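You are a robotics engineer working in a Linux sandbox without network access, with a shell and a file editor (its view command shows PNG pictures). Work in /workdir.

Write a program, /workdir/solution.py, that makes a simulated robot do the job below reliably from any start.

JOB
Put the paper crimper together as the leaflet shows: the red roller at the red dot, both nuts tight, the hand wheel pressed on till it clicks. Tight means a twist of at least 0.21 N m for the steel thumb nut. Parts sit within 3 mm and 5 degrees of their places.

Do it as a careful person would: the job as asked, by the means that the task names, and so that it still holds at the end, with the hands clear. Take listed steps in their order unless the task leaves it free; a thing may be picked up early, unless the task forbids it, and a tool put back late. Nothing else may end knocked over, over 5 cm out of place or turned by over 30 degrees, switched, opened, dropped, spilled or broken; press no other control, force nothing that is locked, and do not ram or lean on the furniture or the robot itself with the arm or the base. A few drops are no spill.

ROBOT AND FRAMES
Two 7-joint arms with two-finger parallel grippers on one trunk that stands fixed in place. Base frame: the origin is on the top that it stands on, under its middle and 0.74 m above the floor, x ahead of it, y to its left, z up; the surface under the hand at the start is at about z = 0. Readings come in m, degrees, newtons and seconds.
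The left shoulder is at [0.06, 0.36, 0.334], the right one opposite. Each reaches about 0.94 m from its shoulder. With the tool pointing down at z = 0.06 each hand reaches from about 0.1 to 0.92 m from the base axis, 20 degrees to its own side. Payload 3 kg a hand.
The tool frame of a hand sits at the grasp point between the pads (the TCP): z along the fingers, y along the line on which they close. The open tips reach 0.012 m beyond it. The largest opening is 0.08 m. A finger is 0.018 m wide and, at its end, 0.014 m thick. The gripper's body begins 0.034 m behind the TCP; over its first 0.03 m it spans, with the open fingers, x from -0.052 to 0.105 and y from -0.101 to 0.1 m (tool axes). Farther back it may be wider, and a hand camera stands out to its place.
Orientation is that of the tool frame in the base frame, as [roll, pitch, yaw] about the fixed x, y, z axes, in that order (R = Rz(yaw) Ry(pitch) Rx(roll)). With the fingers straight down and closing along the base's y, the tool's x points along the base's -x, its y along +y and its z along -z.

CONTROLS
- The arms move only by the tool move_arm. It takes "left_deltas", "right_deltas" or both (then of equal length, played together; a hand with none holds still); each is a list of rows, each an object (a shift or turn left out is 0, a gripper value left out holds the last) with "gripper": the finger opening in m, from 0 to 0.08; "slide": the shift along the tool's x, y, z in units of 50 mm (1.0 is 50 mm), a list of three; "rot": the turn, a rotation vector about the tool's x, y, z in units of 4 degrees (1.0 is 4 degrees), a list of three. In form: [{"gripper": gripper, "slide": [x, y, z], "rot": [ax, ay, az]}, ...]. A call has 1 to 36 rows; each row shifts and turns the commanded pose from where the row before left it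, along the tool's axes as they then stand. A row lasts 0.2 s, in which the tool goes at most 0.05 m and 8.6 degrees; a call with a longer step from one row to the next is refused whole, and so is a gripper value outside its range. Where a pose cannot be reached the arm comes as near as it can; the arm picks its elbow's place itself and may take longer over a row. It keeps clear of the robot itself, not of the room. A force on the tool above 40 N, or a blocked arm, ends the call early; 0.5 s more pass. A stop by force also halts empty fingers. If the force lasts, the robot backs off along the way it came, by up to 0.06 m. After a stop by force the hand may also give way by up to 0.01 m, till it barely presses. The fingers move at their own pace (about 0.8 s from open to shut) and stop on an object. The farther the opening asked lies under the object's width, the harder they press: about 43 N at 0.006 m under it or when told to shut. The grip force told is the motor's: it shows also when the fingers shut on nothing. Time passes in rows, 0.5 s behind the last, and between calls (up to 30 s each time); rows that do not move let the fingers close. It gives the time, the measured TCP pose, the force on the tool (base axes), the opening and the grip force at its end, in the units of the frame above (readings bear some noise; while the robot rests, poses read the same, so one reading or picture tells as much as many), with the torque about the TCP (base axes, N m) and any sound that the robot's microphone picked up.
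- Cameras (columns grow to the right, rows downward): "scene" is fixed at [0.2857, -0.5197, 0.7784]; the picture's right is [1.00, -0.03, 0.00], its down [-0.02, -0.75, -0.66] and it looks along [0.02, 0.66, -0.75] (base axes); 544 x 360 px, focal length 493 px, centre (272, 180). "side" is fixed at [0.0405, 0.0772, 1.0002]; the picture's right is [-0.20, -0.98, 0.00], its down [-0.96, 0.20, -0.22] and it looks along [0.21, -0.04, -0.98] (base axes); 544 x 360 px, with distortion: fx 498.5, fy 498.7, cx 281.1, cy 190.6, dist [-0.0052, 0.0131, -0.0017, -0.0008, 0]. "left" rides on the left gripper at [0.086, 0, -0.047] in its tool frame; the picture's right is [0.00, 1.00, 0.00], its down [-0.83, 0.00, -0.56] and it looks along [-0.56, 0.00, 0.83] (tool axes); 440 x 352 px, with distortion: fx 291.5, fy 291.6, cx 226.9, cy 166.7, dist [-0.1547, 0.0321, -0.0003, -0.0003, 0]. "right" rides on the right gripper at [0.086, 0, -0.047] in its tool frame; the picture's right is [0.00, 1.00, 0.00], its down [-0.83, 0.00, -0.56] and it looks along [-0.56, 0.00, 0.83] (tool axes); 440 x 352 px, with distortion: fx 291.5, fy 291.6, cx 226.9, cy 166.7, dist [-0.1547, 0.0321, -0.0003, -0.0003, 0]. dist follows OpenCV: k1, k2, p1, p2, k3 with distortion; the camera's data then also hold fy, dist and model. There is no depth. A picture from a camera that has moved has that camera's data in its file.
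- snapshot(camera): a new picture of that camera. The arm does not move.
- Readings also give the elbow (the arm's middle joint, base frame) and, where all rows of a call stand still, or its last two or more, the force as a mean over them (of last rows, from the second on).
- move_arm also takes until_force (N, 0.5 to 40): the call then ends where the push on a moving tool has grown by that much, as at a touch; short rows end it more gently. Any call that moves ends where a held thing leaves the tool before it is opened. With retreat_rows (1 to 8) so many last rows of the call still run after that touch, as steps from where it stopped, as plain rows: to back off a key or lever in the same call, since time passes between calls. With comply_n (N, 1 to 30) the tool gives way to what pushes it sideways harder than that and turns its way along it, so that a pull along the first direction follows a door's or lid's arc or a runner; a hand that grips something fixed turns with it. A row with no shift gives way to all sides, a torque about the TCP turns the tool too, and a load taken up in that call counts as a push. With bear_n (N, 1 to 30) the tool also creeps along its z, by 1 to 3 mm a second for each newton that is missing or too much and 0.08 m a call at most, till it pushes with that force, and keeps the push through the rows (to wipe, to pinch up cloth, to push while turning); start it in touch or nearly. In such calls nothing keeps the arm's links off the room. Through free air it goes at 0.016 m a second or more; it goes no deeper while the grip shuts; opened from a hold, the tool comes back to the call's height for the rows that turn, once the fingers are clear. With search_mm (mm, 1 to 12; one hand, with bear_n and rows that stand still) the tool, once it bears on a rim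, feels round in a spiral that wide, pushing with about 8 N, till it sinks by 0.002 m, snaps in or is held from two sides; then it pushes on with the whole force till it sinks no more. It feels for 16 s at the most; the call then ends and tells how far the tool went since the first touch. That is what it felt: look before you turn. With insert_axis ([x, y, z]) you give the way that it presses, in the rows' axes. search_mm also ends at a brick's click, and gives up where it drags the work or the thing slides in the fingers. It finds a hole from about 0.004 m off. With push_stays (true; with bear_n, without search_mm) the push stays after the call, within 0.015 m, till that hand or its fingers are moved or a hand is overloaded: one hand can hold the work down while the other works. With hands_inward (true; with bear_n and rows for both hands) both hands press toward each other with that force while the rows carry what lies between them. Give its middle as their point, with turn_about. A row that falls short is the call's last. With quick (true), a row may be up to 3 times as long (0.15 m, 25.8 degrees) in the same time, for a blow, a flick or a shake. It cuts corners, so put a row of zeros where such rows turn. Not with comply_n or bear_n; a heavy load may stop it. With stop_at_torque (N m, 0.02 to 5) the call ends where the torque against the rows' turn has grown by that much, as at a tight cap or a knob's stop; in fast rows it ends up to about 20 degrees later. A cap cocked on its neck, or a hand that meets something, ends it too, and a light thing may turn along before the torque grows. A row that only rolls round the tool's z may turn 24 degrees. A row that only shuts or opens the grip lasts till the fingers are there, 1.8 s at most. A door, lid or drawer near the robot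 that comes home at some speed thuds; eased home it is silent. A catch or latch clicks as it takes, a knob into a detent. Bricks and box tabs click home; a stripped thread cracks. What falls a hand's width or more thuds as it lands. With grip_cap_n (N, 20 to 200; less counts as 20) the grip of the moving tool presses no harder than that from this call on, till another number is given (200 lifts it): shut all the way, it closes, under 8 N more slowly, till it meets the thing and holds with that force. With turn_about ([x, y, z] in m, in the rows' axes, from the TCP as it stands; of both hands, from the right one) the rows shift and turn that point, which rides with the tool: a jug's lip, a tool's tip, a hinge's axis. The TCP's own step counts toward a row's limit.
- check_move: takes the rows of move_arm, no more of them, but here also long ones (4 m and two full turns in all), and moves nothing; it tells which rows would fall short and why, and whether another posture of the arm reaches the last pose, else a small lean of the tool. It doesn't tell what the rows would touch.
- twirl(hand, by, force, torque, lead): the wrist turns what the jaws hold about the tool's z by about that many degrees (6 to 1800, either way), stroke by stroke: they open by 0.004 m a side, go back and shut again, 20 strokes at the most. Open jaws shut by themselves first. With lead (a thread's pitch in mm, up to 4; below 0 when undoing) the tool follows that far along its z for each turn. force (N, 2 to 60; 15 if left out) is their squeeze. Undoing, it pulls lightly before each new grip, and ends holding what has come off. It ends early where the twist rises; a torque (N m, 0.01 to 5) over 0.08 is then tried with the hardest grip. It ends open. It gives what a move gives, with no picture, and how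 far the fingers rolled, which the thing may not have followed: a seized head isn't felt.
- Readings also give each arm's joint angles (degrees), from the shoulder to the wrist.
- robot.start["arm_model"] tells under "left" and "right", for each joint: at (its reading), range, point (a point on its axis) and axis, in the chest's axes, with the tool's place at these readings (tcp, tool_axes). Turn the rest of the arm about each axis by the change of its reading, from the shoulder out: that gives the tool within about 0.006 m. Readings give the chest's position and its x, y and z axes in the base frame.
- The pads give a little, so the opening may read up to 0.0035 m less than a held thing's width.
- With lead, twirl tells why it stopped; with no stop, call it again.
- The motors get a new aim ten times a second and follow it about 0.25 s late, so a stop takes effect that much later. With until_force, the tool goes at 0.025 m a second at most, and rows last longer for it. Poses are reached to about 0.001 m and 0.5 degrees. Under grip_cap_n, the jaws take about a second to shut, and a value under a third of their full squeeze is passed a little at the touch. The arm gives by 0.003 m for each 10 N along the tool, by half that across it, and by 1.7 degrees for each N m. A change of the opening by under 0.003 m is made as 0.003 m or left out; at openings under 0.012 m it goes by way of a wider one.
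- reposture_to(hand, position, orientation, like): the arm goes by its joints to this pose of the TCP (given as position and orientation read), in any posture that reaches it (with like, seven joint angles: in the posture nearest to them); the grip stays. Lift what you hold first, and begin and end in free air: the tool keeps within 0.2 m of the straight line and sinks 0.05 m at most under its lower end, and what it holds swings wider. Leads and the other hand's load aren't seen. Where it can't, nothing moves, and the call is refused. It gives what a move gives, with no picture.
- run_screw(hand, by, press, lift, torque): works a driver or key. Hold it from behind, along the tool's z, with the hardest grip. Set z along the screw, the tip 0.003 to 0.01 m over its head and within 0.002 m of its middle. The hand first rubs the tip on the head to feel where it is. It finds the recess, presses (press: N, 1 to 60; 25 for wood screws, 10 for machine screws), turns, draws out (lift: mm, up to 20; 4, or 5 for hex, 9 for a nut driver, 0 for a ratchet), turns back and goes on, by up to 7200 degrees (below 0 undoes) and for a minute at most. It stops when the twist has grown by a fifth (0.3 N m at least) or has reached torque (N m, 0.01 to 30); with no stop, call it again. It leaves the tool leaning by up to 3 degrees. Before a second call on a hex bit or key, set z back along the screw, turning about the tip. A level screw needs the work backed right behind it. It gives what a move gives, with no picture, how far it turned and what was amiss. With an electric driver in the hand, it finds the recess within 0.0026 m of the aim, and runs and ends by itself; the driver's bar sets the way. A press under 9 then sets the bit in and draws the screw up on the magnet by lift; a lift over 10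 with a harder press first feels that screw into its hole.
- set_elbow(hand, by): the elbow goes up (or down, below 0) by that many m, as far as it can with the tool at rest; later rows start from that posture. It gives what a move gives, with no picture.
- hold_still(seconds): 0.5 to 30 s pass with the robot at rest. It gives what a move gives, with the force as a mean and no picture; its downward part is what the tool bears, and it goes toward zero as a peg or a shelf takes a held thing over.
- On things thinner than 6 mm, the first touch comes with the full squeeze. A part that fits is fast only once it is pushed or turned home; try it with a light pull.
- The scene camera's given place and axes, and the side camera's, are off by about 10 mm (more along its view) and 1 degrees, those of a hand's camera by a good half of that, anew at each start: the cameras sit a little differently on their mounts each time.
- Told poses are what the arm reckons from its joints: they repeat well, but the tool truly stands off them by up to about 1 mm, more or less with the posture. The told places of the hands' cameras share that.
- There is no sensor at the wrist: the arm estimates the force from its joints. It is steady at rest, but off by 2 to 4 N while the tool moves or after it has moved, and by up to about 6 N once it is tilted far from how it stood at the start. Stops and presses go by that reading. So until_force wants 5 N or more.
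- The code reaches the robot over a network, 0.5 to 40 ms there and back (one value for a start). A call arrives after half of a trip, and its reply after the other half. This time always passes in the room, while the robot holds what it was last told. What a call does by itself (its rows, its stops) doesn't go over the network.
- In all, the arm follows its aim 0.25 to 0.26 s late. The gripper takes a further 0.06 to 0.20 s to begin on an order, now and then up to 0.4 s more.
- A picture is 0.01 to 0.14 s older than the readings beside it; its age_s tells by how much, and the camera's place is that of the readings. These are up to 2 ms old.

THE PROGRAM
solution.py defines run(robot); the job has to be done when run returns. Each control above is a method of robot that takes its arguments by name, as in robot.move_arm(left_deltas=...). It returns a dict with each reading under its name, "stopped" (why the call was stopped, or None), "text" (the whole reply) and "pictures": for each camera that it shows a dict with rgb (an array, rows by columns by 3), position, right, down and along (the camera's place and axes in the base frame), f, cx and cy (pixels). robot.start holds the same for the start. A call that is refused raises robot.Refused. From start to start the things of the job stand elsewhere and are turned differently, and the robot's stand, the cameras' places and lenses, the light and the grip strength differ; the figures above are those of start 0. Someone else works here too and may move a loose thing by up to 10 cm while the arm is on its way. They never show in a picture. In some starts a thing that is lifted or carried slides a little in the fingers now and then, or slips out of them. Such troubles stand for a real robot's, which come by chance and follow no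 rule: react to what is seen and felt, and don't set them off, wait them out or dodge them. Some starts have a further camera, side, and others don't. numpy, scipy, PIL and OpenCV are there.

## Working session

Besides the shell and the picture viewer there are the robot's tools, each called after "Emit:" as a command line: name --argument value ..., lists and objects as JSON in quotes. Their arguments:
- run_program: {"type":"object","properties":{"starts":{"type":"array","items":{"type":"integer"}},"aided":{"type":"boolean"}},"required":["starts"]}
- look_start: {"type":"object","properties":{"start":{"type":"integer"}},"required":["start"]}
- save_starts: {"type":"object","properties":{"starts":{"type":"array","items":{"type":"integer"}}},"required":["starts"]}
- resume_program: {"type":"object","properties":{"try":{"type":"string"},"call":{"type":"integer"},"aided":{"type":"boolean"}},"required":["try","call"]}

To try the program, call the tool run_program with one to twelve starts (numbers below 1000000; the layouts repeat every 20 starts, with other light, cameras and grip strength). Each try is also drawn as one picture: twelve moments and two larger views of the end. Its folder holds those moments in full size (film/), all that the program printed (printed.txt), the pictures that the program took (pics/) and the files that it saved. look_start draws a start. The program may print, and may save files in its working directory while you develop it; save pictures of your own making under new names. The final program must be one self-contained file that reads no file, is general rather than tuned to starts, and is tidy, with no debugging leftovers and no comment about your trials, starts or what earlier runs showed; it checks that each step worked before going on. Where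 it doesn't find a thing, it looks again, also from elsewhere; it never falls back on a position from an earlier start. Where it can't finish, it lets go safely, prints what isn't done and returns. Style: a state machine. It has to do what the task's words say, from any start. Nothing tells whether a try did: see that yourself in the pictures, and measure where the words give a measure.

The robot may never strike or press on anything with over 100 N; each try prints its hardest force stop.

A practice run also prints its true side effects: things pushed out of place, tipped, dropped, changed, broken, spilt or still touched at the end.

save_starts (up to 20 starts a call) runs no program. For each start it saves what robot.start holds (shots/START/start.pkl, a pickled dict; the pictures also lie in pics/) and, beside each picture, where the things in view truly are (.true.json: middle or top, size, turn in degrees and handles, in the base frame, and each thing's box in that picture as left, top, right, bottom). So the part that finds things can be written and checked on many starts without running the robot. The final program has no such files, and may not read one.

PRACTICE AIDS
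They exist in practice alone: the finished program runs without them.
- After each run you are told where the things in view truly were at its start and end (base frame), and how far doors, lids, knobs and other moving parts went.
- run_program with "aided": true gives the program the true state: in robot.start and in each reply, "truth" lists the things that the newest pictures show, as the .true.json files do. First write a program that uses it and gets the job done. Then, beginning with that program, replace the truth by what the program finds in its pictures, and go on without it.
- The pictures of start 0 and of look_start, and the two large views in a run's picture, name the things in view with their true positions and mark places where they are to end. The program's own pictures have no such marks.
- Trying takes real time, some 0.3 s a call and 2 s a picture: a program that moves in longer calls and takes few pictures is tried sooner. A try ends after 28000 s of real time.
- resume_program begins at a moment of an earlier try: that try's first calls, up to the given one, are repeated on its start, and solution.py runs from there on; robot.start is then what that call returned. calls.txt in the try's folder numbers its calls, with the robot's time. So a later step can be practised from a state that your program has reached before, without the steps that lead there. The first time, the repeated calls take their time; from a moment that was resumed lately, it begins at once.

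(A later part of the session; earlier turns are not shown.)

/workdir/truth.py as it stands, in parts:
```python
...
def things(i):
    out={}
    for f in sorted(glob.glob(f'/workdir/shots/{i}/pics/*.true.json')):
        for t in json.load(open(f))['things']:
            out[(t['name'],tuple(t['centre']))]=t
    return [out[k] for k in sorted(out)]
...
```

```bash
cd /workdir && cat src/40_kin.py src/45_arm.py src/50_room.py src/55_plan.py src/60_travel.py
```

```text
# ---------------------------------------------------------------- the arms

class Chain:
    """The joints of one arm: where its links are, and which angles reach a pose."""

    def __init__(self, model, chest):
        self.rest = np.array(model["at"], float)
        self.low, self.high = np.array(model["range"], float).T
        self.middle = (self.low + self.high) / 2
        self.points = chest.place(model["point"])
        self.axes = unit(np.array(model["axis"], float) @ chest.R.T)
        self.tool = Pose(chest.place(model["tcp"]),
                         Rotation.from_matrix(chest.R @ np.array(model["tool_axes"]).T).as_matrix())

    def forward(self, q):
        """The tool's pose, with a point on each joint's axis and that axis."""
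        R, shift = np.eye(3), np.zeros(3)
        points, axes = np.empty((7, 3)), np.empty((7, 3))
        for i, change in enumerate(np.radians(q - self.rest)):
            points[i], axes[i] = R @ self.points[i] + shift, R @ self.axes[i]
            R = R @ turn(self.axes[i] * change)
            shift = points[i] - R @ self.points[i]
        return Pose(R @ self.tool.p + shift, R @ self.tool.R), points, axes

    def reach(self, q, goal, free=slice(None), rounds=40):
        """The least change of the free joints that brings the tool to goal, or None."""
        q = np.array(q, float)
        for _ in range(rounds):
            tool, points, axes = self.forward(q)
            error = np.r_[goal.p - tool.p, cv2.Rodrigues(goal.R @ tool.R.T)[0].ravel()]
            if np.abs(error).max() < 3e-4:
                return q
            J = np.hstack([np.cross(axes, tool.p - points), axes]).T[:, free]
            step = np.degrees(J.T @ np.linalg.solve(J @ J.T + 1e-4 * np.eye(6), error))
            q[free] += step * min(1.0, 25.0 / np.abs(step).max())
        return None

    def room_to_limits(self, q):
        return min((q - self.low).min(), (self.high - q).min())

    def posture(self, goal, swivel):
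        """The elbow-up posture for goal with the third joint at swivel, or None."""
        shoulder = self.points[0]
        azimuth = bearing(goal.p - 0.2 * goal.axis - shoulder) * np.sign(self.axes[0, 2])
        q = np.array([azimuth - swivel, 0.0, swivel, 130.0, 0.0, 50.0, 0.0])
        tool, _, axes = self.forward(q)
        q[6] = math.degrees(rotvec_of(swing(goal.axis, tool.axis) @ goal.R @ tool.R.T) @ axes[6])
        q = self.reach(q, goal, [0, 1, 3, 4, 5, 6])
        if q is not None:
            q[6] = self.middle[6] + wrap(q[6] - self.middle[6])
        return q

    def balls(self, q):
        """Balls (x, y, z, radius) that cover the arm: wrist, forearm, elbow, then upper arm and foot."""
        tool, points, axes = self.forward(q)
        shoulder, elbow, wrist, along, side = points[0], points[3], points[5], axes[4], -axes[5]
        return np.array(
            [(*(tool.p - back * tool.axis), 0.05) for back in (0.16, 0.2, 0.25)]
            + [(*(wrist - back * along + out * side), radius) for back, out, radius in (
                (0, 0, 0.055), (0, 0.075, 0.058), (0.06, 0.085, 0.042), (0.12, 0.075, 0.045),
                (0.18, 0.035, 0.055), (0.25, 0, 0.062), (0.32, 0, 0.062))]
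            + [(*(elbow + out * axes[3]), 0.062) for out in (-0.055, 0, 0.055)]
            + [(*(shoulder + out * axes[2]), 0.064) for out in (0.1, 0.17, 0.24)]
            + [(*(shoulder + out * axes[1]), 0.068) for out in (-0.065, 0.065)]
            + [(*(shoulder - down * Z), radius) for down, radius in ((0.1, 0.075), (0.2, 0.07), (0.3, 0.085))])


class Arm:
    """One arm with its hand and camera. It keeps track of the pose last commanded."""

    def __init__(self, robot, name):
        start = robot.start
        self.robot, self.name = robot, name
        self.chain = Chain(start["arm_model"][name],
                           Pose(np.array(start["chest position"]), np.array(start["chest axes"]).T))
        self.mount = Mount()
        self.twin = None
        place, yaw, swivel = PARKING[name]
        self.parked = self.chain.posture(Pose(np.array(place), tool_axes(yaw)), swivel)
        self.home = self.chain.posture(Pose(np.array([0.36, place[1] / 3, 0.36]), DOWN), swivel)
        self.failed = []
        self.take(start)

    def shuns(self, tool):
        """Whether the arm has failed at about this pose before."""
        return any(distance < 15 * MM and angle < 14 for distance, angle in map(tool.apart, self.failed))

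    def take(self, reply, aim=None):
        self.tool = Pose(np.array(reply[f"{self.name}_position"]),
                         Rotation.from_euler("xyz", reply[f"{self.name}_orientation"], degrees=True).as_matrix())
        self.q = np.array(reply[f"{self.name}_joint angles"])
        self.opening = reply[f"{self.name}_gripper_width"]
        self.force = np.array(reply[f"{self.name}_force"])
        self.stopped, self.said = reply.get("stopped"), reply.get("text", "")
        self.aim = self.tool if aim is None or self.stopped else aim

    def rows(self, goals, stride, sweep=8.0):
        """The rows that lead from the present aim through the goals in straight lines."""
        rows, here = [], self.aim
        for start, goal in zip([self.aim, *goals], goals):
            distance, angle = start.apart(goal)
            count = max(1, math.ceil(distance / stride), math.ceil(angle / sweep))
            for i in range(count):
                there = start.toward(goal, (i + 1) / count)
                step, here = here.inverse() @ there, there
                rows.append({"slide": (step.p / 0.05).tolist(), "rot": (np.degrees(rotvec_of(step.R)) / 4).tolist()})
        return rows

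    def play(self, rows, aim=None, **options):
        self.take(self.robot.move_arm(**{f"{self.name}_deltas": rows}, **options), aim)

    def move(self, *goals, stride=0.045, **options):
        """Goes through the goals; tells whether it arrived."""
        rows = self.rows(goals, stride)
        for first in range(0, len(rows), 34):
            self.play(rows[first:first + 34] + [{}] * (first + 34 >= len(rows)), goals[-1], **options)
            if self.stopped:
                break
        return not self.stopped

    def grip(self, opening, **options):
        self.play([{"gripper": float(np.clip(opening, 0.0, 0.08))}], self.aim, **options)

    def swing_to(self, goal, q):
        """Goes to the goal by the joints, in the posture nearest to q."""
        orientation = Rotation.from_matrix(goal.R).as_euler("xyz", degrees=True)
        self.take(self.robot.reposture_to(hand=self.name, position=goal.p.tolist(),
                                          orientation=orientation.tolist(), like=q.tolist()))

    def look(self):
        picture = self.robot.snapshot(camera=self.name)["pictures"][self.name]
        return View(picture, self.mount, self.tool, self.opening)

    def can_follow(self, *goals):
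        """Asks the controller whether the hand would get through the goals."""
        reply = self.robot.check_move(**{f"{self.name}_deltas": self.rows(goals, 0.05, 20.0)})
        return not any("fall short" in key for key in reply)


# ---------------------------------------------------------------- keeping clear

HAND = MM * np.array([((-24, -103, -65), (24, 103, -34)), ((-33, -103, -110), (33, 103, -65)),
                      ((-25, -106, -145), (25, 100, -100)), ((-45, -45, -210), (45, 45, -100)),
                      ((-53, -17, -80), (-24, 17, -38)), ((20, -6, -100), (80, 6, -60)),
                      ((66, -14, -78), (108, 14, -40))], float)
HAND_CORNERS = np.vstack([box_corners(box) for box in HAND])
STAND = np.array([(0, 0, 0.03, 0.075), (0, 0, 0.09, 0.085)] + [(0, 0, z, 0.03) for z in np.arange(0.18, 1.0, 0.04)])
OUTER_LINKS = slice(13)


def box_gap(boxes, points, radii=0.0):
    """The least distance between some boxes and some balls; below 0 where they overlap."""
    if not len(points):
        return 1.0
    beyond = np.maximum(boxes[:, None, 0] - points, points - boxes[:, None, 1])
    return (np.linalg.norm(np.maximum(beyond, 0), axis=2) + np.minimum(beyond.max(2), 0) - radii).min()


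def ball_gap(balls, points, radii=0.0):
    return (cdist(balls[:, :3], points) - balls[:, 3:] - radii).min() if len(points) else 1.0


class Surroundings:
    """All that an arm must keep clear of: the table, the walls, things and the rest of the robot."""

    def __init__(self, things, walls):
        self.points = np.vstack([np.zeros((0, 3))] + [thing.skin for thing in things])
        self.walls = walls

    def bounds_gap(self, points, radii=0.0):
        return min((points[:, 2] - radii).min(), ((self.walls - points[:, :2]).min(1) - radii).min())

    def near(self, place, reach):
        return self.points[(np.abs(self.points - place) < reach).all(1)]

    def finger_gap(self, tool, opening):
        fingers = finger_boxes(opening)
        corners = tool.place(np.vstack([box_corners(box) for box in fingers[::3]]))
        return min(box_gap(fingers, tool.local(self.near(tool.p, opening / 2 + 0.045))), self.bounds_gap(corners))

    def hand_gap(self, tool):
        points = tool.local(self.near(tool.p - 0.1 * tool.axis, 0.17))
        points = points[(np.abs(points - (0.027, 0, -0.12)) < (0.11, 0.135, 0.12)).all(1)]
        return min(box_gap(HAND, points), self.bounds_gap(tool.place(HAND_CORNERS)),
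                   box_gap(HAND, tool.local(STAND[:, :3]), STAND[:, 3]) - 5 * MM)

    def load_gap(self, points):
        """The room around a thing that is carried."""
        middle = points.mean(0)
        near = self.near(middle, np.abs(points - middle).max() + 0.03)
        return min(cdist(points[::3], near).min() if len(near) else 1.0, self.bounds_gap(points))

    def arm_gap(self, arm, q):
        """The room around an arm's links, and between that arm and the rest of the robot."""
        tool, balls = arm.chain.forward(q)[0], arm.chain.balls(q)
        links, own = balls[OUTER_LINKS], balls[OUTER_LINKS.stop:]
        twin = arm.twin.chain.balls(arm.twin.parked)
        to_robot = min(ball_gap(links, twin[:, :3], twin[:, 3]), ball_gap(links, STAND[:, :3], STAND[:, 3]),
                       box_gap(HAND, tool.local(twin[:, :3]), twin[:, 3]))
        return min(ball_gap(links, self.points[self.points[:, 2] > (links[:, 2] - links[:, 3]).min() - 0.03]),
                   self.bounds_gap(links[:, :3], links[:, 3]), (to_robot - ROBOT_GAP) / 2,
                   ball_gap(links[:5], own[:, :3], own[:, 3]), box_gap(HAND, tool.local(own[:, :3]), own[:, 3]))

    def posture(self, arm, tool):
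        """The arm's most comfortable joint angles for a pose, with a cost; None if there are none."""
        best = (math.inf, None)
        for swivel in SWIVELS:
            cost = abs(swivel) / 150
            q = arm.chain.posture(tool, swivel) if cost < best[0] else None
            if q is not None and q[3] > STRETCHED:
                above = arm.chain.reach(q, raised(tool, NO_LOAD, TRAVEL_LEVEL))
                if above is None:
                    continue
                cost += (shortfall(min(self.arm_gap(arm, q), self.arm_gap(arm, above)), 4 * MM, 30 * MM)
                         + shortfall(arm.chain.room_to_limits(q), 3, 25) + max(0, 60 - q[3]) / 40)
                best = min(best, (cost, q), key=lambda pair: pair[0])
        return best


def shortfall(room, least, ample):
    """A cost that is 0 with ample room, 3 with the least that will do, and endless below."""
    return math.inf if room < least else 3 * max(0.0, (ample - room) / (ample - least)) ** 2


def raised(tool, load, level):
    """The pose straight above tool at which hand and load are all above that level."""
    lowest = tool.place(np.vstack([HAND_CORNERS, [12 * MM * Z], load]))[:, 2].min()
    return tool.shifted(max(0.0, level - lowest) * Z)


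# ---------------------------------------------------------------- choosing a grasp

# Where a round part may be held: the height and the radius of a band, and a cost.
BANDS = {BUSH: [(3.5, 10.5, 0)], NUT: [(3.5, 14, 0)], WHEEL: [(6.5, 25.5, 0)], SLEEVE: [(34, 9, 0), (24, 9, 0.5)],
         DRIVE: [(42, 4, 0), (20, 15, 1), (8, 15, 1.3)], IDLER: [(45, 4, 0), (27, 15, 1), (15, 15, 1.3)]}


@dataclass
class Stance:
    """A pose of the hand with the opening that it has there, the joint angles and their cost."""

    tool: Pose
    opening: float
    cost: float
    q: np.ndarray = None


@dataclass
class Plan:
    """How one arm takes a thing and where it puts it; hold is the thing's pose in the tool frame."""

    arm: Arm
    hold: Pose
    width: float
    pick: Stance
    put: Stance
    cost: float


def holds(thing):
    """The ways to hold a thing: a cost, the width, its pose in the tool frame, and its poses to start from."""
    shape, pose = thing.shape, thing.pose
    if shape.is_round:
        if abs(pose.axis[2]) > 0.99:
            leans = [(round(thing.tilt / 180) * 180, range(0, 360, 10))]
        else:
            leans = [(thing.tilt, [bearing(pose.axis)]), (-thing.tilt, [bearing(-pose.axis)])]
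        for (height, radius, cost), depth, pitch, (lean, yaws) in itertools.product(
                BANDS[shape], (3, 5, 7, 8.5, 10, 12), range(-65, 35, 5), leans):
            if radius > 5 or abs(wrap(lean + pitch)) < 20:
                R = tool_axes(0, pitch).T @ about(Y, lean)
                yield (cost + depth / 15 + abs(wrap(lean + pitch)) / 30 + abs(pitch) / 60, 2 * radius * MM,
                       Pose((depth * Z - height * R[:, 2]) * MM, R),
                       [Pose(pose.p, about(Z, yaw) @ about(Y, lean)) for yaw in yaws])
    else:
        for along, pitch in itertools.product(range(-65, 66, 13), range(-30, 20, 5)):
            R = tool_axes(0, pitch).T
            yield (abs(along) / 40 + abs(pitch) / 15, 2 * shape.boxes[0, 1, 1], Pose(8.5 * MM * Z - along * MM * R[:, 0], R),
                   [pose, Pose(pose.p, pose.R @ about(Z, 180))])


def stances(poses, hold, width, around):
    """The hand's poses that hold a thing in one of these poses and have room, best first."""
    found = []
    for pose in poses:
        tool = pose @ hold.inverse()
        for cost, gap in ((0.0, 7 * MM), (0.4, 4 * MM), (1.2, 2 * MM)):
            opening = max(width + 2 * gap, 14 * MM)
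            cost += shortfall(around.finger_gap(tool, opening), 1.2 * MM, 5 * MM) / 2
            if cost < math.inf:
                found.append(Stance(tool, opening, cost))
                if cost < 0.4:
                    break
    for stance in found:
        stance.cost += shortfall(around.hand_gap(stance.tool), 2.5 * MM, 14 * MM)
    return sorted((stance for stance in found if stance.cost < math.inf), key=lambda stance: stance.cost)


def best_stance(arm, candidates, around, limit):
    """The cheapest of the candidates that the arm reaches and can rise from, if it costs under limit."""
    best = None
    for stance in candidates:
        if stance.cost >= limit:
            break
        if arm.shuns(stance.tool):
            continue
        cost, q = around.posture(arm, stance.tool)
        if q is None:
            continue
        cost += stance.cost + abs(q[6] - arm.chain.middle[6]) / 600
        above = [stance.tool.shifted(rise * Z) for rise in (0.01, 0.03, 0.06, 0.1)]
        if cost < limit and all(
                around.hand_gap(tool) > 2 * MM and around.finger_gap(tool, stance.opening) > MM for tool in above):
            best, limit = replace(stance, cost=cost, q=q), cost
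    return best


def plan_move(thing, goals, arms, around, limit=20.0):
    """The best plan to bring a thing to one of the goal poses, or None; arms maps each arm to a cost."""
    best = None
    for cost, width, hold, starts in sorted(holds(thing), key=lambda way: way[0]):
        if cost >= limit:
            break
        if box_gap(HAND, hold.place(thing.shape.skin)) < 3 * MM:
            continue
        picks = stances(starts, hold, width, around)
        puts = stances(goals, hold, width, around) if picks else []
        for arm, extra in arms.items() if puts else ():
            pick = best_stance(arm, picks, around, limit - cost - extra - puts[0].cost)
            put = pick and best_stance(arm, puts, around, limit - cost - extra - pick.cost)
            if put:
                limit = cost + extra + pick.cost + put.cost
                best = Plan(arm, hold, width, pick, put, limit)
    return best


# ---------------------------------------------------------------- travelling

class Setback(Exception):
    """A step did not go as planned; the bench has to be looked at again."""


def swing_is_clear(arm, postures, load, around):
    """Whether there is room all along straight joint motions through these postures."""
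    for start, end in itertools.pairwise(postures):
        for q in np.linspace(start, end, 3 + round(np.abs(end - start).max() / 8)):
            tool = arm.chain.forward(q)[0]
            gaps = [around.hand_gap(tool), around.finger_gap(tool, arm.opening), 3 * around.arm_gap(arm, q) + 12 * MM,
                    around.load_gap(tool.place(load)) if len(load) else 1.0]
            if min(gaps) < 12 * MM * (0 < np.abs(q - start).max() < np.abs(end - start).max()) / 6:
                return False
    return True


def travel(arm, goal, q, around, load=NO_LOAD):
    """Rises, and swings over the bench to above the goal, whose joint angles are q."""
    if np.abs(arm.q - q).max() < 0.01:
        return
    ways = itertools.product((False, True), TRAVEL_LEVEL + np.array([0.0, 0.04, 0.09, 0.15]))
    for by_way_of_home, level in ways:
        start, end = raised(arm.aim, load, level), raised(goal, load, level)
        postures = [arm.chain.reach(arm.q, start), *[arm.home] * by_way_of_home, arm.chain.reach(q, end)]
        if all(p is not None for p in postures) and swing_is_clear(arm, postures, load, around):
            break
    else:
        raise Setback("there is no clear way")
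    if start.p[2] > arm.aim.p[2] + 2 * MM and not arm.move(start):
        raise Setback(f"the hand was stopped on its way up: {arm.stopped}")
    for posture in postures[1:]:
        arm.swing_to(end if posture is postures[-1] else arm.chain.forward(posture)[0], posture)
        if arm.stopped:
            raise Setback(f"the arm was stopped on its way: {arm.stopped}")
```

```bash
cd /workdir && cat ex0.py ex1.py data.py t6.py t2.py t5.py truth.py draw.py show.py dev_collect.py; cat v/truth.txt | head -60
```

```text
import pickle, os
np.set_printoptions(precision=2,suppress=True,linewidth=200)
def P(x,y,z,yaw,pitch=0): return Pose(np.array([x,y,z]),tool_axes(yaw,pitch))
KEEP=[]
def keep(A,tag):
    r=A.robot.snapshot(camera=A.name); pic=r['pictures'][A.name]
    KEEP.append(dict(tag=tag,truth=r.get('truth'),hand=A.name,pic=pic,p=A.tool.p,R=A.tool.R,w=A.opening,q=A.q))
    pickle.dump(KEEP,open('views.pkl','wb'))
    return View(pic,A.mount,A.tool,A.opening)
def say(A,tag,full=False):
    print(tag,'p',A.tool.p*1e3,'err',(A.tool.p-A.aim.p)*1e3,np.degrees(rotvec_of(A.tool.R@A.aim.R.T)),'w',round(A.opening*1e3,1),'F',A.force,'|',(A.stopped or '')[:60])
    if full: print('    ',' / '.join(l for l in A.said.split('\n') if not l.startswith(('left_','right_','chest','t:'))))
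def setup(robot):
    L,R=Arm(robot,'left'),Arm(robot,'right')
    L.move(Pose(np.array([L.tool.p[0],L.tool.p[1],0.45]),L.tool.R),P(.36,.37,.55,0),P(.30,.38,.62,90))
    R.move(P(.42,-.15,.33,0))
    g=P(.32,-.15,.3,0,-10); R.swing_to(g,R.chain.posture(g,0)); V=[]
    for p in ((.32,-.15,.3,0,-10),(.32,.05,.3,0,-10),(.32,.2,.3,0,-10),(.34,.17,.3,90,-10),(.38,-.0,.3,90,-10),(.38,-.18,.3,90,-10),(.42,-.12,.3,180,-10),(.42,.12,.3,180,-10),(.38,.12,.22,180,0),(.38,.12,.2,90,0),(.38,.12,.2,0,0)):
        R.move(P(*p)); V.append(keep(R,'survey'))
    R.mount.grey=np.median([v.table_colour() for v in V],axis=0)
    b=patches(V,BASE,0.018); p=patches(V,PLATE,0.01,b); k=patches(V,BLOCK,0.026,(),2); T=b+p+k
    fit(T,[on_floor(x) for x in T],V,T,(12,8,5,3,2,1.5,1,1),R.mount)
    tr={}
    for x in KEEP:
        for t in x['truth']: tr[(t['name'],tuple(t['centre']))]=t
    pickle.dump(dict(err=R.mount.error,grey=R.mount.grey,T=[(x.shape.name,x.pose.p,x.pose.R) for x in T],tr=list(tr.values())),open('state.pkl','wb'))
    print(R.mount.error*1e3,[x.pose.p*1e3 for x in T])
SH={'brass bush':BUSH,'steel thumb nut':NUT,'hand wheel':WHEEL,'spacer sleeve':SLEEVE,'drive roller':DRIVE,'idle roller':IDLER}
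def leaflet(c,yaw): return Thing(LEAFLET,Pose(np.array(c,float),about(Z,yaw)@about(Y,-54)))
class W: pass
def world(robot,f):
    st=pickle.load(open(f,'rb')); w=W()
    w.L,w.R=L,R=Arm(robot,'left') if 'left_position' in robot.start else None,Arm(robot,'right')
    return w
def restore(robot,f):
    st=pickle.load(open(f,'rb')); w=W()
    s0=pickle.load(open('/workdir/shots/0/start.pkl','rb'))
    r=robot.hold_still(seconds=0.5); robot.start=dict(s0,**{k:v for k,v in r.items()})
    w.L,w.R=L,R=Arm(robot,'left'),Arm(robot,'right'); L.twin,R.twin=R,L; L.parked=L.q
    R.mount.error=st['err']; R.mount.grey=st['grey']
    names={s.name:s for s in (BASE,PLATE,BLOCK,LEAFLET,*SH.values())}
    w.T=[Thing(names[n],Pose(p,Rm)) for n,p,Rm in st['T']]
    for t in st.get('tr',()):
        if t['name'] in SH: w.T.append(Thing(SH[t['name']],Pose(np.array(t['centre']),np.eye(3))))
        if t['name']=='paper crimper leaflet': w.T.append(leaflet(t['centre'],t['yaw']+90))
    w.base=w.T[0]; w.walls=np.array([w.base.pose.p[0]+.35,w.base.pose.p[1]+.46]); return w
def store(w):
    pickle.dump(dict(err=w.R.mount.error,grey=w.R.mount.grey,T=[(x.shape.name,x.pose.p,x.pose.R) for x in w.T]),open('state.pkl','wb'))
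def nearest(w,shape,x,y): return min((t for t in w.T if t.shape is shape),key=lambda t:flat(t.pose.p-(x,y,0)))
def pick(w,t,seat,tag):
    A=w.R; around=Surroundings([x for x in w.T if x is not t],w.walls)
    goals=[Pose(seat,about(Z,a)) for a in range(0,360,10)] if t.shape.is_round else [Pose(seat,w.base.pose.R@about(Z,a)) for a in (0,180)]
    pl=plan_move(t,goals,{A:0},around)
    print('==',tag,'cost %.1f'%pl.cost,'hold',pl.hold.p*1e3,'yaws',bearing(-pl.pick.tool.R[:,0]),bearing(-pl.put.tool.R[:,0]),'pitch',angle_between(pl.pick.tool.axis,-Z))
    travel(A,pl.pick.tool,pl.pick.q,Surroundings(w.T,w.walls)); A.grip(pl.pick.opening)
    g=pl.pick.tool; A.move(g.shifted(0.05*Z)); v=keep(A,tag+' over')
    p0=t.pose.p; fit([t],[on_floor(t)],[v],w.T); print('  refit',(t.pose.p-p0)*1e3,round(agreement(t,[v],w.T),2))
    g=g.shifted(t.pose.p-p0); A.move(g.shifted(0.006*Z),stride=0.02); A.move(g,stride=0.003); say(A,'  down')
    hold=A.tool.inverse()@t.pose
    A.grip(0); say(A,'  shut'); A.move(g.shifted(.01*Z),stride=0.004); A.move(g.shifted(.05*Z),stride=0.015)
    if t.shape.is_round: hold=Pose(hold.p*[1,0,1],pl.hold.R)
    travel(A,pl.put.tool,pl.put.q,around,hold.place(t.shape.skin))
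    v=keep(A,tag+' held'); t.pose=A.tool@hold; p0=t.pose.p
    fit([t],[freedom([A.tool.R[:,0]*MM,A.tool.R[:,1]*MM,A.tool.R[:,2]*MM*.3])],[v],w.T); print('  inhand',(t.pose.p-p0)@A.tool.R*1e3,round(agreement(t,[v],w.T),2))
    return pl,hold
def put(w,t,pl,hold,seat,depth,tag,off=np.zeros(3),release=True):
    A=w.R; g=Pose(seat+off-pl.put.tool.R@hold.p,pl.put.tool.R)
    A.move(g.shifted((depth+0.03)*Z),stride=.03); v=keep(A,tag+' above'); t.pose=A.tool@hold
    p0=w.base.pose.p; b=replace(w.base); fit([b],[on_floor(b)],[v],[x for x in w.T if x is not w.base]); print('  base',(b.pose.p-p0)*1e3)
    A.move(g.shifted((depth+0.003)*Z),stride=.01); say(A,'  over')
    A.move(g.shifted(-0.004*Z),stride=0.002 if depth<0.03 else 0.004,until_force=7); t.pose=A.tool@hold; say(A,'  touch'); print('  above seat',(t.pose.p-seat)*1e3)
    if t.pose.p[2]-seat[2]>0.002:
        A.play([{},{}],None,bear_n=10,search_mm=4); t.pose=A.tool@hold; say(A,'  search',True); print('  above seat',(t.pose.p-seat)*1e3)
    if release: let_go(w,pl,tag)
def let_go(w,pl,tag):
    A=w.R; A.grip(pl.put.opening); say(A,'  open'); A.move(A.aim.shifted(.05*Z),stride=.015); keep(A,tag+' after')
def at(w,x,z): return w.base.pose.place([x*MM,0,0])*[1,1,0]+z*MM*Z
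STRETCHED=28
def run(robot):
    w=restore(robot,'/workdir/runs/018_start18/state.pkl'); A=w.R
    def ny():
        tr=[t for t in robot.snapshot(camera='right')['truth'] if 'steel' in t['name'] and t['centre'][2]>.1]; return tr and tr[0]['yaw']
    start=A.aim
    for shut in (0,1):
      for tq in ((0.1,0.2,0.3) if not shut else (0.2,0.3,0.4,0.5,0.6,0.8,1.0)):
        A.grip(0.042); A.move(start); 
        if shut: A.grip(0,grip_cap_n=200)
        m0=robot.hold_still(seconds=0.5)
        r=robot.move_arm(right_deltas=[{'rot':[0,0,0.5]}]*12,stop_at_torque=tq); A.take(r,A.aim@Pose(np.zeros(3),about(Z,24)))
        print(shut,tq,'rolled %.1f'%(bearing(-start.R[:,0])-bearing(-A.tool.R[:,0])),'dMz %.2f'%(r['right_moment'][2]-m0['right_moment'][2]),r['right_finger_force'],(r['stopped'] or '')[:70],r.get('heard'),ny())
    A.grip(0.042); A.move(start)
    for tq in (0.5,0.8):
        A.take(robot.twirl(hand='right',by=120,lead=1.25,torque=tq,force=60)); say(A,'twirl',True); print(ny())
from k import *
import k as K, pickle, glob, truth
STARTS=[0,1,2,4,6,7,9,11,12,13,15,16,17]
def load(i):
    f=f'runs/011_start{i}/views.pkl' if i!=6 else 'runs/010_start6/views.pkl'
    raw=pickle.load(open('/workdir/'+f,'rb'))
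    mounts={'left':Mount(),'right':Mount()}
    vs=[]; tr={}
    for x in raw:
        v=View(x['pic'],mounts[x['hand']],Pose(x['p'],x['R']),x['w']); v.tag=x['tag']; v.hand=x['hand']; vs.append(v)
        for t in x['truth']: tr[(t['name'],tuple(t['centre']))]=t
    for h in mounts:
        mounts[h].grey=np.median([v.table_colour() for v in vs if v.hand==h and v.tag=='survey'],axis=0)
    return vs,mounts,[tr[k] for k in sorted(tr)]
from data import *
import time,sys
np.set_printoptions(precision=0,suppress=True,linewidth=200)
cal=pickle.load(open('cal.pkl','rb')); N={'base':BASE,'plate':PLATE,'parts block':BLOCK}
SH={'brass bush':BUSH,'steel thumb nut':NUT,'hand wheel':WHEEL,'spacer sleeve':SLEEVE,'drive roller':DRIVE,'idle roller':IDLER,'paper crimper leaflet':LEAFLET}
for i in map(int,sys.argv[1:]):
    vs,m,tr=load(i); sv=[v for v in vs if v.tag=='survey']; t0=time.time()
    for h in m: m[h].error=cal[i,h][0]
    T=[Thing(N[n],Pose(p,R)) for n,p,R in cal[i,'right'][1]]
    T.append(find_leaflet(sv,T[0],T)); wall=find_wall(sv,T)
    for shape,n in ((DRIVE,1),(SLEEVE,2),(WHEEL,1),(IDLER,1),(BUSH,4),(NUT,2)):
        T+=find_rounds(sv,shape,T,n)
    cl=find_clutter(sv,T)
    s=f'{i} t{time.time()-t0:.0f} wall {wall[0]*1e3:.0f} {wall[1]:.2f} clutter {len(cl)} |'
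    used=[]
    for t in T[4:]:
        c=[x for x in tr if SH.get(x['name']) is t.shape]; x=min(c,key=lambda x:np.linalg.norm(x['centre']-t.pose.p)); e=(t.pose.p-x['centre'])*1e3; used.append(x)
        bad=np.abs(e).max()>2.2 or abs(t.tilt-x['tilt'])>5 and t.shape is not LEAFLET
        s+=f" {t.shape.name[:4]} {t.score:.2f}"+(f" !!{t.pose.p*1e3} e{e} t{t.tilt:.0f}/{x['tilt']}" if bad else '')
    s+=' MISSING '+str([(x['name'],x['centre']) for x in tr if x['name'] in SH and x not in used])
    print(s.replace(' MISSING []',''),flush=True)
    pickle.dump(([(t.shape.name,t.pose.p,t.pose.R) for t in T],wall[0],cl),open(f'v/found{i}.pkl','wb'))
from data import *
from draw import overlay
from mont import mont
import time,sys,copy
np.set_printoptions(precision=2,suppress=True,linewidth=200)
res={}
for i in map(int,sys.argv[1:]) if len(sys.argv)>1 else STARTS:
    vs,m,tr=load(i); sv=[v for v in vs if v.tag=='survey']
    t=time.time()
    b=patches(sv,BASE,0.018); p=patches(sv,PLATE,0.01,b); k=patches(sv,BLOCK,0.026,(),2)
    f=lambda t:f"({t.pose.p[0]*1e3:.1f},{t.pose.p[1]*1e3:.1f},{t.pose.p[2]*1e3:.1f},{bearing(t.pose.R[:,0]):.1f} a{agreement(t,V,T):.2f})"
    for h in ('right','left'):
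        V=[v for v in sv if v.hand==h]; T=[replace(x) for x in b+p+k]
        fit(T,[on_floor(x) for x in T],V,T,(12,8,5,3,2,1.5,1,1),m[h])
        print(i,h,m[h].error*[1e3,1e3,1e3,57.3,57.3,57.3],*map(f,T))
        res[i,h]=(m[h].error,[(x.shape.name,x.pose.p,x.pose.R) for x in T])
    print('    truth',[(t['centre'][:2],t['yaw']%180) for t in tr if 'bearing' in t['name'] or 'block' in t['name']],round(time.time()-t,1))
    if len(sys.argv)==2:
        V=[v for v in sv if v.hand=='right']; T=[Thing({'base':BASE,'plate':PLATE,'parts block':BLOCK}[n],Pose(p,R)) for n,p,R in res[i,'right'][1]]
        mont([overlay(v,T,sc=2) for v in V[1:7:1]][:4],'v/m.png',2,1)
pickle.dump(res,open('cal.pkl','wb'))
from k import *
import pickle,re
np.set_printoptions(precision=0,suppress=True,linewidth=200)
d=pickle.load(open('shots/0/start.pkl','rb'))
ch={n:Chain(d['arm_model'][n],Pose(np.array(d['chest position']),np.array(d['chest axes']).T)) for n in ('left','right')}
q0,ql,p0,R0,out=pickle.load(open('runs/016_start18/chk.pkl','rb'))
LB=ch['left'].balls(ql); C=ch['right']
def gaps(q):
    t=C.forward(q)[0]; b=C.balls(q); links=b[:13]
    f=lambda B:(ball_gap(links,B[:,:3],B[:,3]),box_gap(HAND,t.local(B[:,:3]),B[:,3]))
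    return np.array([*f(LB),*f(STAND),ball_gap(links[:5],b[13:,:3],b[13:,3]),box_gap(HAND,t.local(b[13:,:3]),b[13:,3])])*1e3
ok=[];bad=[]
for rows,text,_ in out:
    m=re.search(r'\(row (\d+): ([^;]*);',text); n=int(m.group(1)) if m else 999
    q=q0.copy(); T=Pose(p0,R0); G=[]
    for i,r in enumerate(rows[:n]):
        T=T@Pose(np.array(r['slide'])*.05,turn(np.radians(r['rot'])*4)); q=C.reach(q,T)
        if q is None: break
        G.append(gaps(q))
    if q is None: continue
    if m and 'meet' in m.group(2): bad.append((G[-1],G[-2],T.p,bearing(-T.R[:,0]),m.group(2)))
    elif not m: ok.append((np.min(G,0),T.p,bearing(-T.R[:,0])))
    else: print(m.group(2),q[3].round(),end='; ')
print(len(ok),len(bad),'cols: links-L hand-L links-stand hand-stand links-own hand-own')
for b in sorted(bad,key=lambda b:-b[0].min())[:28]: print('bad',b[0],b[1],b[2]*1e3,round(b[3]),b[4][19:])
for b in sorted(ok,key=lambda b:b[0].min())[:10]: print('ok',b[0],b[1]*1e3,round(b[2]))
print()
for z in (0.023,0.1,0.19):
  for sw in (0,-15,15):
    q=C.posture(Pose(np.array([.289,.275,z]),tool_axes(120)),sw); print(z,sw,q,gaps(q))
print(ql)
import json,glob,pickle
def things(i):
    out={}
    for f in sorted(glob.glob(f'/workdir/shots/{i}/pics/*.true.json')):
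        for t in json.load(open(f))['things']:
            out[(t['name'],tuple(t['centre']))]=t
    return [out[k] for k in sorted(out)]
if __name__=='__main__':
  for i in range(20):
    d=pickle.load(open(f'shots/{i}/start.pkl','rb'))
    print('---',i,list(d['pictures']),d['left_position'],d['right_position'],d['chest position'])
    for t in things(i):
        print('  ',t['name'],t['centre'],t['size'] if i==0 or t['tilt'] else '',t['yaw'],t['tilt'] or '',{k:v for k,v in t.items() if k not in('name','centre','size','yaw','tilt','box','foot_top_z')} or '')
from k import *
def overlay(v,things,others=None,sc=3,crop=None,size=60):
    im=cv2.resize(np.clip(v.image[:,:,::-1]*130,0,255).astype(np.uint8),None,fx=sc,fy=sc,interpolation=cv2.INTER_CUBIC)
    for t in things:
        _,uv,_,_=visible_edges(t,v,things if others is None else others)
        for u in (uv+0.5)*sc-0.5: cv2.circle(im,(int(round(u[0]*8)),int(round(u[1]*8))),6,(255,0,255),-1,cv2.LINE_AA,3)
    if crop is not None:
        c=v.project(np.array(crop))*sc; im=cv2.copyMakeBorder(im,*[size*sc]*4,0)
        x,y=np.clip(c.astype(int),0,[440*sc,352*sc]); im=im[y:y+2*size*sc,x:x+2*size*sc]
    return np.ascontiguousarray(im)
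from k import *
import pickle,sys
from mont import mont
def loadrun(r):
    import glob
    d=glob.glob(f'/workdir/runs/{int(r):03d}_*')[0]
    return pickle.load(open(d+'/views.pkl','rb'))
if __name__=='__main__':
    raw=loadrun(sys.argv[1]); sc=float(sys.argv[2]); cols=int(sys.argv[3]); ims=[]
    for k,x in enumerate(raw):
        if len(sys.argv)>4 and not any(a in x['tag'] or a==str(k) for a in sys.argv[4:]): continue
        im=cv2.resize(np.clip(x['pic']['rgb'][::-1,::-1,::-1]*1.15,0,255).astype(np.uint8),None,fx=sc,fy=sc,interpolation=cv2.INTER_CUBIC)
        cv2.putText(im,f"{k} {x['tag']}",(5,im.shape[0]-8),0,0.6,(0,255,255),1); ims.append(im)
    mont(ims,'/workdir/v/m.png',cols,1)
import pickle
TR=[]
class Arm0:
    def __init__(s,robot,name):
        s.r=robot; s.name=name; s.take(robot.start); s.aim=s.tool
        st=robot.start
        s.chain=Chain(st['arm_model'][name],Pose(np.array(st['chest position']),np.array(st['chest axes']).T))
    def take(s,r):
        n=s.name; s.last=r
        s.tool=Pose(np.array(r[n+'_position']),Rotation.from_euler('xyz',r[n+'_orientation'],degrees=True).as_matrix())
        s.q=np.array(r[n+'_joint angles']); s.w=r[n+'_gripper_width']
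    def line(s,goal):
        d,a=s.aim.apart(goal); n=max(1,math.ceil(max(d/0.045,a/8)))
        rows=[];cur=s.aim
        for i in range(1,n+1):
            nx=s.aim.toward(goal,i/n); rel=cur.inverse()@nx
            rows.append({'slide':(rel.p/0.05).tolist(),'rot':(np.degrees(rotvec_of(rel.R))/4).tolist()}); cur=nx
        r=s.r.move_arm(**{s.name+'_deltas':rows+[{}]}); s.take(r); s.aim=goal
        if r['stopped']: print('STOP',r['stopped']); s.aim=s.tool
        e=s.tool.apart(goal)
        if e[0]>0.003 or e[1]>1.5: print('short',s.name,goal.p,e,s.q); s.aim=s.tool
    def rep(s,goal,sw=0):
        q=s.chain.posture(goal,sw)
        try:
            r=s.r.reposture_to(hand=s.name,position=goal.p.tolist(),orientation=Rotation.from_matrix(goal.R).as_euler('xyz',degrees=True).tolist(),like=q.tolist())
        except s.r.Refused as e:
            print('refused',s.name,goal.p,e); return
        s.take(r); s.aim=s.tool
        if r['stopped']: print('STOP',r['stopped'])
        if np.abs(s.q-q).max()>6: print('posture',q.round(),s.q)
    def snap(s,tag,out):
        r=s.r.snapshot(camera=s.name); TR.append(r['truth'] if isinstance(r['truth'],list) else r['truth']['things'])
        out.append(dict(tag=tag,truth=TR[-1],hand=s.name,pic=r['pictures'][s.name],p=s.tool.p,R=s.tool.R,w=s.w,q=s.q))
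def P(x,y,z,yaw,pitch=0): return Pose(np.array([x,y,z]),tool_axes(yaw,pitch))
def run(robot):
    L,R=Arm0(robot,'left'),Arm0(robot,'right'); out=[]
    L.line(Pose(np.array([L.tool.p[0],L.tool.p[1],0.45]),L.tool.R))
    L.line(P(.36,.37,.55,0)); L.line(P(.30,.38,.62,90))
    R.line(P(.42,-.15,.33,0))
    R.rep(P(.32,-.15,.3,0,-10))
    for p in ((.32,-.15,.3,0,-10),(.32,.05,.3,0,-10),(.32,.2,.3,0,-10),(.34,.17,.3,90,-10),(.38,-.0,.3,90,-10),(.38,-.18,.3,90,-10),(.42,-.12,.3,180,-10),(.42,.12,.3,180,-10),(.38,.12,.3,235,-10)):
        R.line(P(*p)); R.snap('survey',out)
    seen={}
    for x in TR:
        for t in x: seen[(t['name'],tuple(t['centre']))]=t
    parts=[t for t in seen.values() if t['name'] in ('brass bush','steel thumb nut') or (t['tilt'] and 'roller' in t['name'])]
    parts.sort(key=lambda t:-t['centre'][1])
    rp=[t for t in parts if math.hypot(t['centre'][0]-.06,t['centre'][1]+.36)<0.72 and math.hypot(t['centre'][0]-.06,t['centre'][1]+.36)>0.3 and t['centre'][0]>0.17]
    R.line(P(.36,.05,.22,170))
    for yaw,pp in ((150,rp),(20,rp[::-1])):
        for t in pp:
            R.line(P(min(t['centre'][0],0.5),t['centre'][1],.16,yaw)); R.snap('close',out)
    R.line(P(.35,.0,.3,0))
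    R.rep(P(.32,-.36,.45,0))
    L.line(P(.38,.36,.36,0))
    L.rep(P(.34,.36,.3,0,-10),25)
    for p in ((.34,.36,.3,0,-10),(.34,.17,.3,0,-10),(.4,.33,.3,-90,-10),(.46,.33,.3,-170,-10),(.46,.15,.3,-170,-10)):
        L.line(P(*p)); L.snap('survey',out)
    pickle.dump(out,open('views.pkl','wb'))
--- 0 ['scene', 'right', 'left', 'side'] [0.4668, 0.2502, 0.3153] [0.4844, -0.1774, 0.3828] [0.0, 0.0002, 0.3341]
   bearing plate [0.136, -0.014, 0.005] [0.164, 0.04, 0.01] -123.0  
   brass bush [0.139, 0.121, 0.008] [0.021, 0.021, 0.016] -125.0  
   brass bush [0.245, 0.252, 0.008] [0.021, 0.021, 0.016] -53.0  
   brass bush [0.299, 0.037, 0.026] [0.021, 0.021, 0.016] 121.0  
   brass bush [0.312, 0.104, 0.026] [0.021, 0.021, 0.016] 16.0  
   brass thumb nut [0.408, -0.33, 0.009] [0.028, 0.028, 0.018] 90.0  
   drive roller [0.324, -0.067, 0.062] [0.03, 0.03, 0.124] -95.0  
   hand wheel [0.391, 0.013, 0.014] [0.052, 0.052, 0.027] -32.0  
   idle roller [0.392, 0.102, 0.055] [0.03, 0.03, 0.11] 166.0  
   paper crimper leaflet [0.544, 0.085, 0.133] [0.42, 0.193, 0.265] -91.0  
   parts block [0.326, -0.157, 0.022] [0.11, 0.11, 0.044] -91.0  
   parts block [0.372, 0.288, 0.022] [0.11, 0.11, 0.044] -89.0  
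   spacer sleeve [0.356, -0.188, 0.066] [0.018, 0.018, 0.08] -91.0  
   spacer sleeve [0.403, 0.319, 0.066] [0.018, 0.018, 0.08] -89.0  
   steel thumb nut [0.236, -0.04, 0.009] [0.028, 0.028, 0.018] 131.0  
   steel thumb nut [0.255, 0.141, 0.009] [0.028, 0.028, 0.018] -146.0  
--- 1 ['scene', 'right', 'left', 'side'] [0.5132, 0.4335, 0.2971] [0.5573, -0.0493, 0.3418] [0.0001, -0.0001, 0.334]
   bearing plate [0.18, -0.016, 0.005]  -29.0  
   brass bush [0.281, 0.294, 0.026]  -114.0  
   brass bush [0.313, 0.08, 0.008]  52.0  
   brass bush [0.378, -0.003, 0.008]  -138.0  
   brass bush [0.466, 0.127, 0.008]  35.0  
   brass thumb nut [0.508, -0.28, 0.009]  90.0  
   drive roller [0.505, 0.08, 0.062]  88.0  
   hand wheel [0.495, 0.191, 0.014]  -9.0  
   idle roller [0.353, 0.253, 0.055]  -15.0  
   paper crimper leaflet [0.642, 0.167, 0.133]  -91.0  
   parts block [0.415, 0.372, 0.022]  -63.0  
   parts block [0.455, -0.094, 0.022]  -91.0  
   spacer sleeve [0.429, 0.414, 0.066]  -63.0  
   spacer sleeve [0.486, -0.125, 0.066]  -91.0  
   steel thumb nut [0.279, 0.287, 0.009]  23.0  
   steel thumb nut [0.341, -0.057, 0.009]  97.0  
--- 2 ['scene', 'right', 'left', 'side'] [0.4081, 0.3717, 0.3917] [0.6586, -0.1487, 0.386] [-0.0, -0.0001, 0.3342]
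   bearing plate [0.169, -0.02, 0.005]  -156.0  
   brass bush [0.294, 0.239, 0.008]  -37.0  
   brass bush [0.311, 0.343, 0.008]  -34.0  
   brass bush [0.41, 0.109, 0.026]  -33.0  
   brass bush [0.558, -0.193, 0.008]  5.0  
   brass thumb nut [0.508, -0.33, 0.009]  90.0  
   drive roller [0.489, -0.103, 0.068]  -102.0  
   hand wheel [0.494, 0.029, 0.014]  113.0  
   idle roller [0.481, 0.276, 0.061]  -73.0  
   paper crimper leaflet [0.642, 0.076, 0.133]  -90.0  
   parts block [0.443, 0.296, 0.022]  -73.0  
   parts block [0.452, -0.127, 0.022]  -102.0  
   spacer sleeve [0.463, 0.335, 0.066]  -73.0  
   spacer sleeve [0.476, -0.163, 0.066]  -102.0  
   steel thumb nut [0.303, -0.048, 0.009]  103.0  
   steel thumb nut [0.472, 0.154, 0.009]  -165.0  
--- 3 ['scene', 'right', 'left', 'side'] [0.3272, 0.4675, 0.3495] [0.5429, 0.0913, 0.3497] [-0.0001, 0.0001, 0.334]
   bearing plate [0.227, 0.289, 0.005]  80.0  
   brass bush [0.275, 0.255, 0.008]  -58.0  
   brass bush [0.414, 0.144, 0.026]  54.0  
   brass bush [0.439, 0.189, 0.026]  -82.0  
   brass bush [0.472, 0.151, 0.008]  93.0  
   drive roller [0.472, 0.082, 0.062]  -95.0  
   hand wheel [0.499, 0.253, 0.014]  -10.0  
   idle roller [0.428, 0.267, 0.055]  3.0  
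```

```bash
cd /workdir && python3 - <<'E'
import truth,pickle,numpy as np
ab={'bearing plate':'PL','brass bush':'b','brass thumb nut':'BN','drive roller':'DR','hand wheel':'W','idle roller':'ID','paper crimper leaflet':'LF','parts block':'BK','spacer sleeve':'S','steel thumb nut':'n'}
for i in range(20):
    s=f'{i}: '
    for t in truth.things(i):
        c=np.array(t['centre'])*1e3
        s+=f"{ab.get(t['name'],t['name'])}({c[0]:.0f},{c[1]:.0f},{c[2]:.0f}"+(f",y{t['yaw']:.0f}" if t['name'] in('bearing plate','parts block') or t['tilt'] else '')+(f",t{t['tilt']}" if t['tilt'] else '')+') '
    print(s)
E
ls runs; cat mont.py; cat runs/022*/calls.txt | tail -5
```

```text
0: PL(136,-14,5,y-123) b(139,121,8) b(245,252,8) b(299,37,26) b(312,104,26) BN(408,-330,9) DR(324,-67,62) W(391,13,14) ID(392,102,55) LF(544,85,133) BK(326,-157,22,y-91) BK(372,288,22,y-89) S(356,-188,66) S(403,319,66) n(236,-40,9) n(255,141,9) 
1: PL(180,-16,5,y-29) b(281,294,26) b(313,80,8) b(378,-3,8) b(466,127,8) BN(508,-280,9) DR(505,80,62) W(495,191,14) ID(353,253,55) LF(642,167,133) BK(415,372,22,y-63) BK(455,-94,22,y-91) S(429,414,66) S(486,-125,66) n(279,287,9) n(341,-57,9) 
2: PL(169,-20,5,y-156) b(294,239,8) b(311,343,8) b(410,109,26) b(558,-193,8) BN(508,-330,9) DR(489,-103,68) W(494,29,14) ID(481,276,61) LF(642,76,133) BK(443,296,22,y-73) BK(452,-127,22,y-102) S(463,335,66) S(476,-163,66) n(303,-48,9) n(472,154,9) 
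3: PL(227,289,5,y80) b(275,255,8) b(414,144,26) b(439,189,26) b(472,151,8) DR(472,82,62) W(499,253,14) ID(428,267,55) LF(646,189,133) BK(456,-75,22,y-82) BK(456,394,22,y-98) S(491,-101,66) S(491,420,66) n(251,-7,9) n(349,387,9) 
4: PL(255,231,5,y118) b(230,-13,8) b(253,44,8) b(340,95,8) b(390,140,26) DR(399,-25,66) W(487,48,14) ID(363,209,55) LF(649,86,133) BK(388,-144,22,y-74) BK(458,314,22,y-108) S(426,-165,66) S(497,333,66) n(318,7,9) n(329,367,9) 
5: PL(184,52,5,y-31) b(242,100,8) b(321,-85,8) b(487,-241,8) BN(508,-330,9) DR(508,-56,62) W(478,19,14) ID(454,146,55) letter s tile(443,-340,13) LF(642,127,133) BK(370,265,22,y-88) BK(448,-135,22,y-90) S(399,297,66) S(479,-166,66) n(299,40,9) n(301,97,9) 
6: PL(170,92,5,y33) b(202,-97,8) b(325,216,8,y31,t180) b(328,13,26) b(339,73,26) DR(397,3,62) W(421,170,14) ID(493,354,55) LF(582,67,133) BK(304,-171,22,y-89) BK(391,291,22,y-87) S(335,-202,66) S(420,324,66) n(197,240,9) n(314,-61,9) 
7: PL(255,306,5,y-102) b(238,-84,8) b(287,177,8) b(307,115,8) b(310,241,8) BN(508,-330,9) DR(487,-28,15,y-90,t90) W(488,139,14) ID(580,370,55) LF(641,70,133) BK(427,-147,22,y-100) BK(444,281,22,y-91) S(452,-182,66) S(476,311,66) n(256,-38,9) n(334,162,9) 
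8: PL(226,120,5,y-122) b(244,315,8) b(299,-63,8) b(327,-9,8) b(464,102,8) DR(473,32,62) W(488,187,14) heart tile(378,-183,13) ID(377,322,55) LF(645,179,133) BK(432,414,22,y-86) BK(440,-68,22,y-96) S(461,447,66) S(468,-103,66) n(317,-83,9) n(317,428,9) 
9: PL(284,-28,5,y115) b(286,323,8) b(300,-96,18) b(407,181,26) b(457,19,10,y-60,t90) BN(508,-230,9) DR(512,91,15,y-11,t90) W(482,137,14) ID(491,267,55) LF(639,175,133) BK(400,371,22,y-67) BK(444,-50,22,y-88) S(417,411,66) S(477,-79,66) n(285,253,9) n(412,47,9) 
10: PL(245,256,5,y123) b(227,-125,8) b(304,81,8) b(317,-52,8) b(485,-215,8) BN(458,-330,9) DR(453,7,62) W(447,70,14) ID(402,130,55) LF(601,87,133) BK(407,294,22,y-87) BK(412,-112,22,y-75) S(436,327,66) S(450,-134,66) n(147,-2,9) n(194,53,9) 
11: PL(352,440,5,y168) b(224,-9,9,y-123,t56) b(261,-102,8) b(325,340,8) b(350,-146,8) BN(508,-330,9) DR(504,74,62) W(493,160,14) ID(556,252,55) LF(637,-8,133) BK(429,287,22,y-92) BK(451,-126,22,y-107) S(461,317,66) S(472,-165,66) n(224,14,9) n(311,80,9) 
12: PL(198,31,5,y-103) b(283,295,8) b(310,-108,8) b(360,277,8) b(387,-202,9,y3,t56) BN(508,-330,9) DR(496,-49,62) W(484,158,14) ID(314,119,55) LF(645,-1,133) BK(451,-171,22,y-81) BK(455,322,22,y-81) S(481,358,66) S(486,-196,66) n(317,172,9) n(323,-178,9) 
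13: PL(280,38,5,y130) b(224,112,8) b(261,245,26) b(337,-160,8) b(360,375,8) BN(508,-280,9) DR(512,26,62) W(491,122,14) ID(391,315,61) LF(648,133,133) BK(425,342,22,y-100) BK(469,-100,22,y-89) S(461,367,66) S(501,-130,66) n(265,251,9) n(314,-104,9) 
14: PL(234,100,5,y-141) b(263,-54,8) b(349,28,8) b(377,371,8) b(425,52,26) BN(508,-330,9) DR(494,8,62) W(494,67,14) ID(509,147,55) LF(642,87,133) BK(443,-118,22,y-60) BK(448,285,22,y-90) S(479,316,66) S(485,-129,66) n(225,-70,9) n(282,304,9) 
15: PL(226,13,5,y-18) b(183,80,8,y-61,t180) b(276,8,18) b(335,-71,8) b(494,243,8) DR(569,-33,15,y-87,t90) W(478,158,14) ID(391,302,61) LF(638,248,133) BK(354,325,22,y-77) BK(436,-56,22,y-87) S(377,362,66) S(468,-85,66) n(204,225,9) n(480,64,9) 
16: PL(181,163,5,y120) b(235,-78,26) b(248,114,8) b(296,9,8) b(321,415,8) DR(451,21,62) W(441,171,14) ID(262,313,55) LF(589,134,133) BK(398,335,22,y-90) S(370,-151,66) S(429,366,66) n(232,-89,9) n(415,237,9) 
17: PL(185,109,5,y-13) b(239,182,8) b(334,92,10,y94,t90) b(412,-71,8,y-18,t180) b(462,166,8) BN(508,-330,9) DR(431,-237,62) W(491,12,14) ID(461,121,55) LF(637,61,133) BK(434,-135,22,y-83) BK(449,294,22,y-95) S(469,-163,66) S(483,322,66) n(327,231,9) n(338,-49,9) 
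18: PL(281,126,5,y-76) b(289,275,8) b(365,20,8) b(382,-36,8) b(497,214,8) BN(508,-330,9) DR(440,-14,62) W(480,77,14) heart tile(378,-283,13) ID(414,206,55) LF(643,111,133) BK(445,-155,22,y-99) S(471,-190,66) S(483,342,66) n(337,-56,9) n(344,249,9) 
19: PL(247,86,5,y-95) b(310,210,8) b(343,305,8) b(356,79,8) b(490,234,8) DR(317,-23,15,y-94,t90) W(486,31,14) ID(458,155,55) LF(639,90,133) BK(444,-74,22,y-94) BK(454,338,22,y-92) S(473,-107,66) S(486,368,66) n(260,-83,9) n(293,256,9) 
002_start7
003_start0
004_start0
005_start7
006_start12
007_start8
008_start8
009_start0
009_start1
010_start6
011_start0
011_start1
011_start11
011_start12
011_start13
011_start15
011_start16
011_start17
011_start2
011_start4
011_start7
011_start9
012_start18
013_start18
014_start18
015_start18
016_start18
017_start18
018_start18
019_start18
020_start18
021_start18
022_start18
import pickle,cv2,numpy as np,glob,sys
def load(f):
    if f.endswith('.pkl'): return pickle.load(open(f,'rb'))[0]['rgb'][:,:,::-1]
    return cv2.imread(f)
def mont(fs,out,cols=3,sc=1.4,flip=False,label=True):
    ims=[]
    for f in fs:
        im=load(f) if isinstance(f,str) else f
        if flip: im=im[::-1,::-1]
        im=cv2.resize(np.ascontiguousarray(im),None,fx=sc,fy=sc,interpolation=cv2.INTER_CUBIC)
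        if label and isinstance(f,str): cv2.putText(im,f.split('/')[-1],(5,18),0,0.6,(0,255,255),1)
        ims.append(im)
    H=max(i.shape[0] for i in ims);W=max(i.shape[1] for i in ims)
    rows=(len(ims)+cols-1)//cols
    M=np.zeros((rows*H,cols*W,3),np.uint8)
    for k,im in enumerate(ims): M[k//cols*H:k//cols*H+im.shape[0],k%cols*W:k%cols*W+im.shape[1]]=im
    cv2.imwrite(out,M)
if __name__=='__main__':
    mont(sys.argv[4:],sys.argv[1],int(sys.argv[2]),float(sys.argv[3]))
277 658.0 s move_arm
278 676.1 s twirl
279 676.1 s snapshot
280 693.2 s twirl
281 693.2 s snapshot
```

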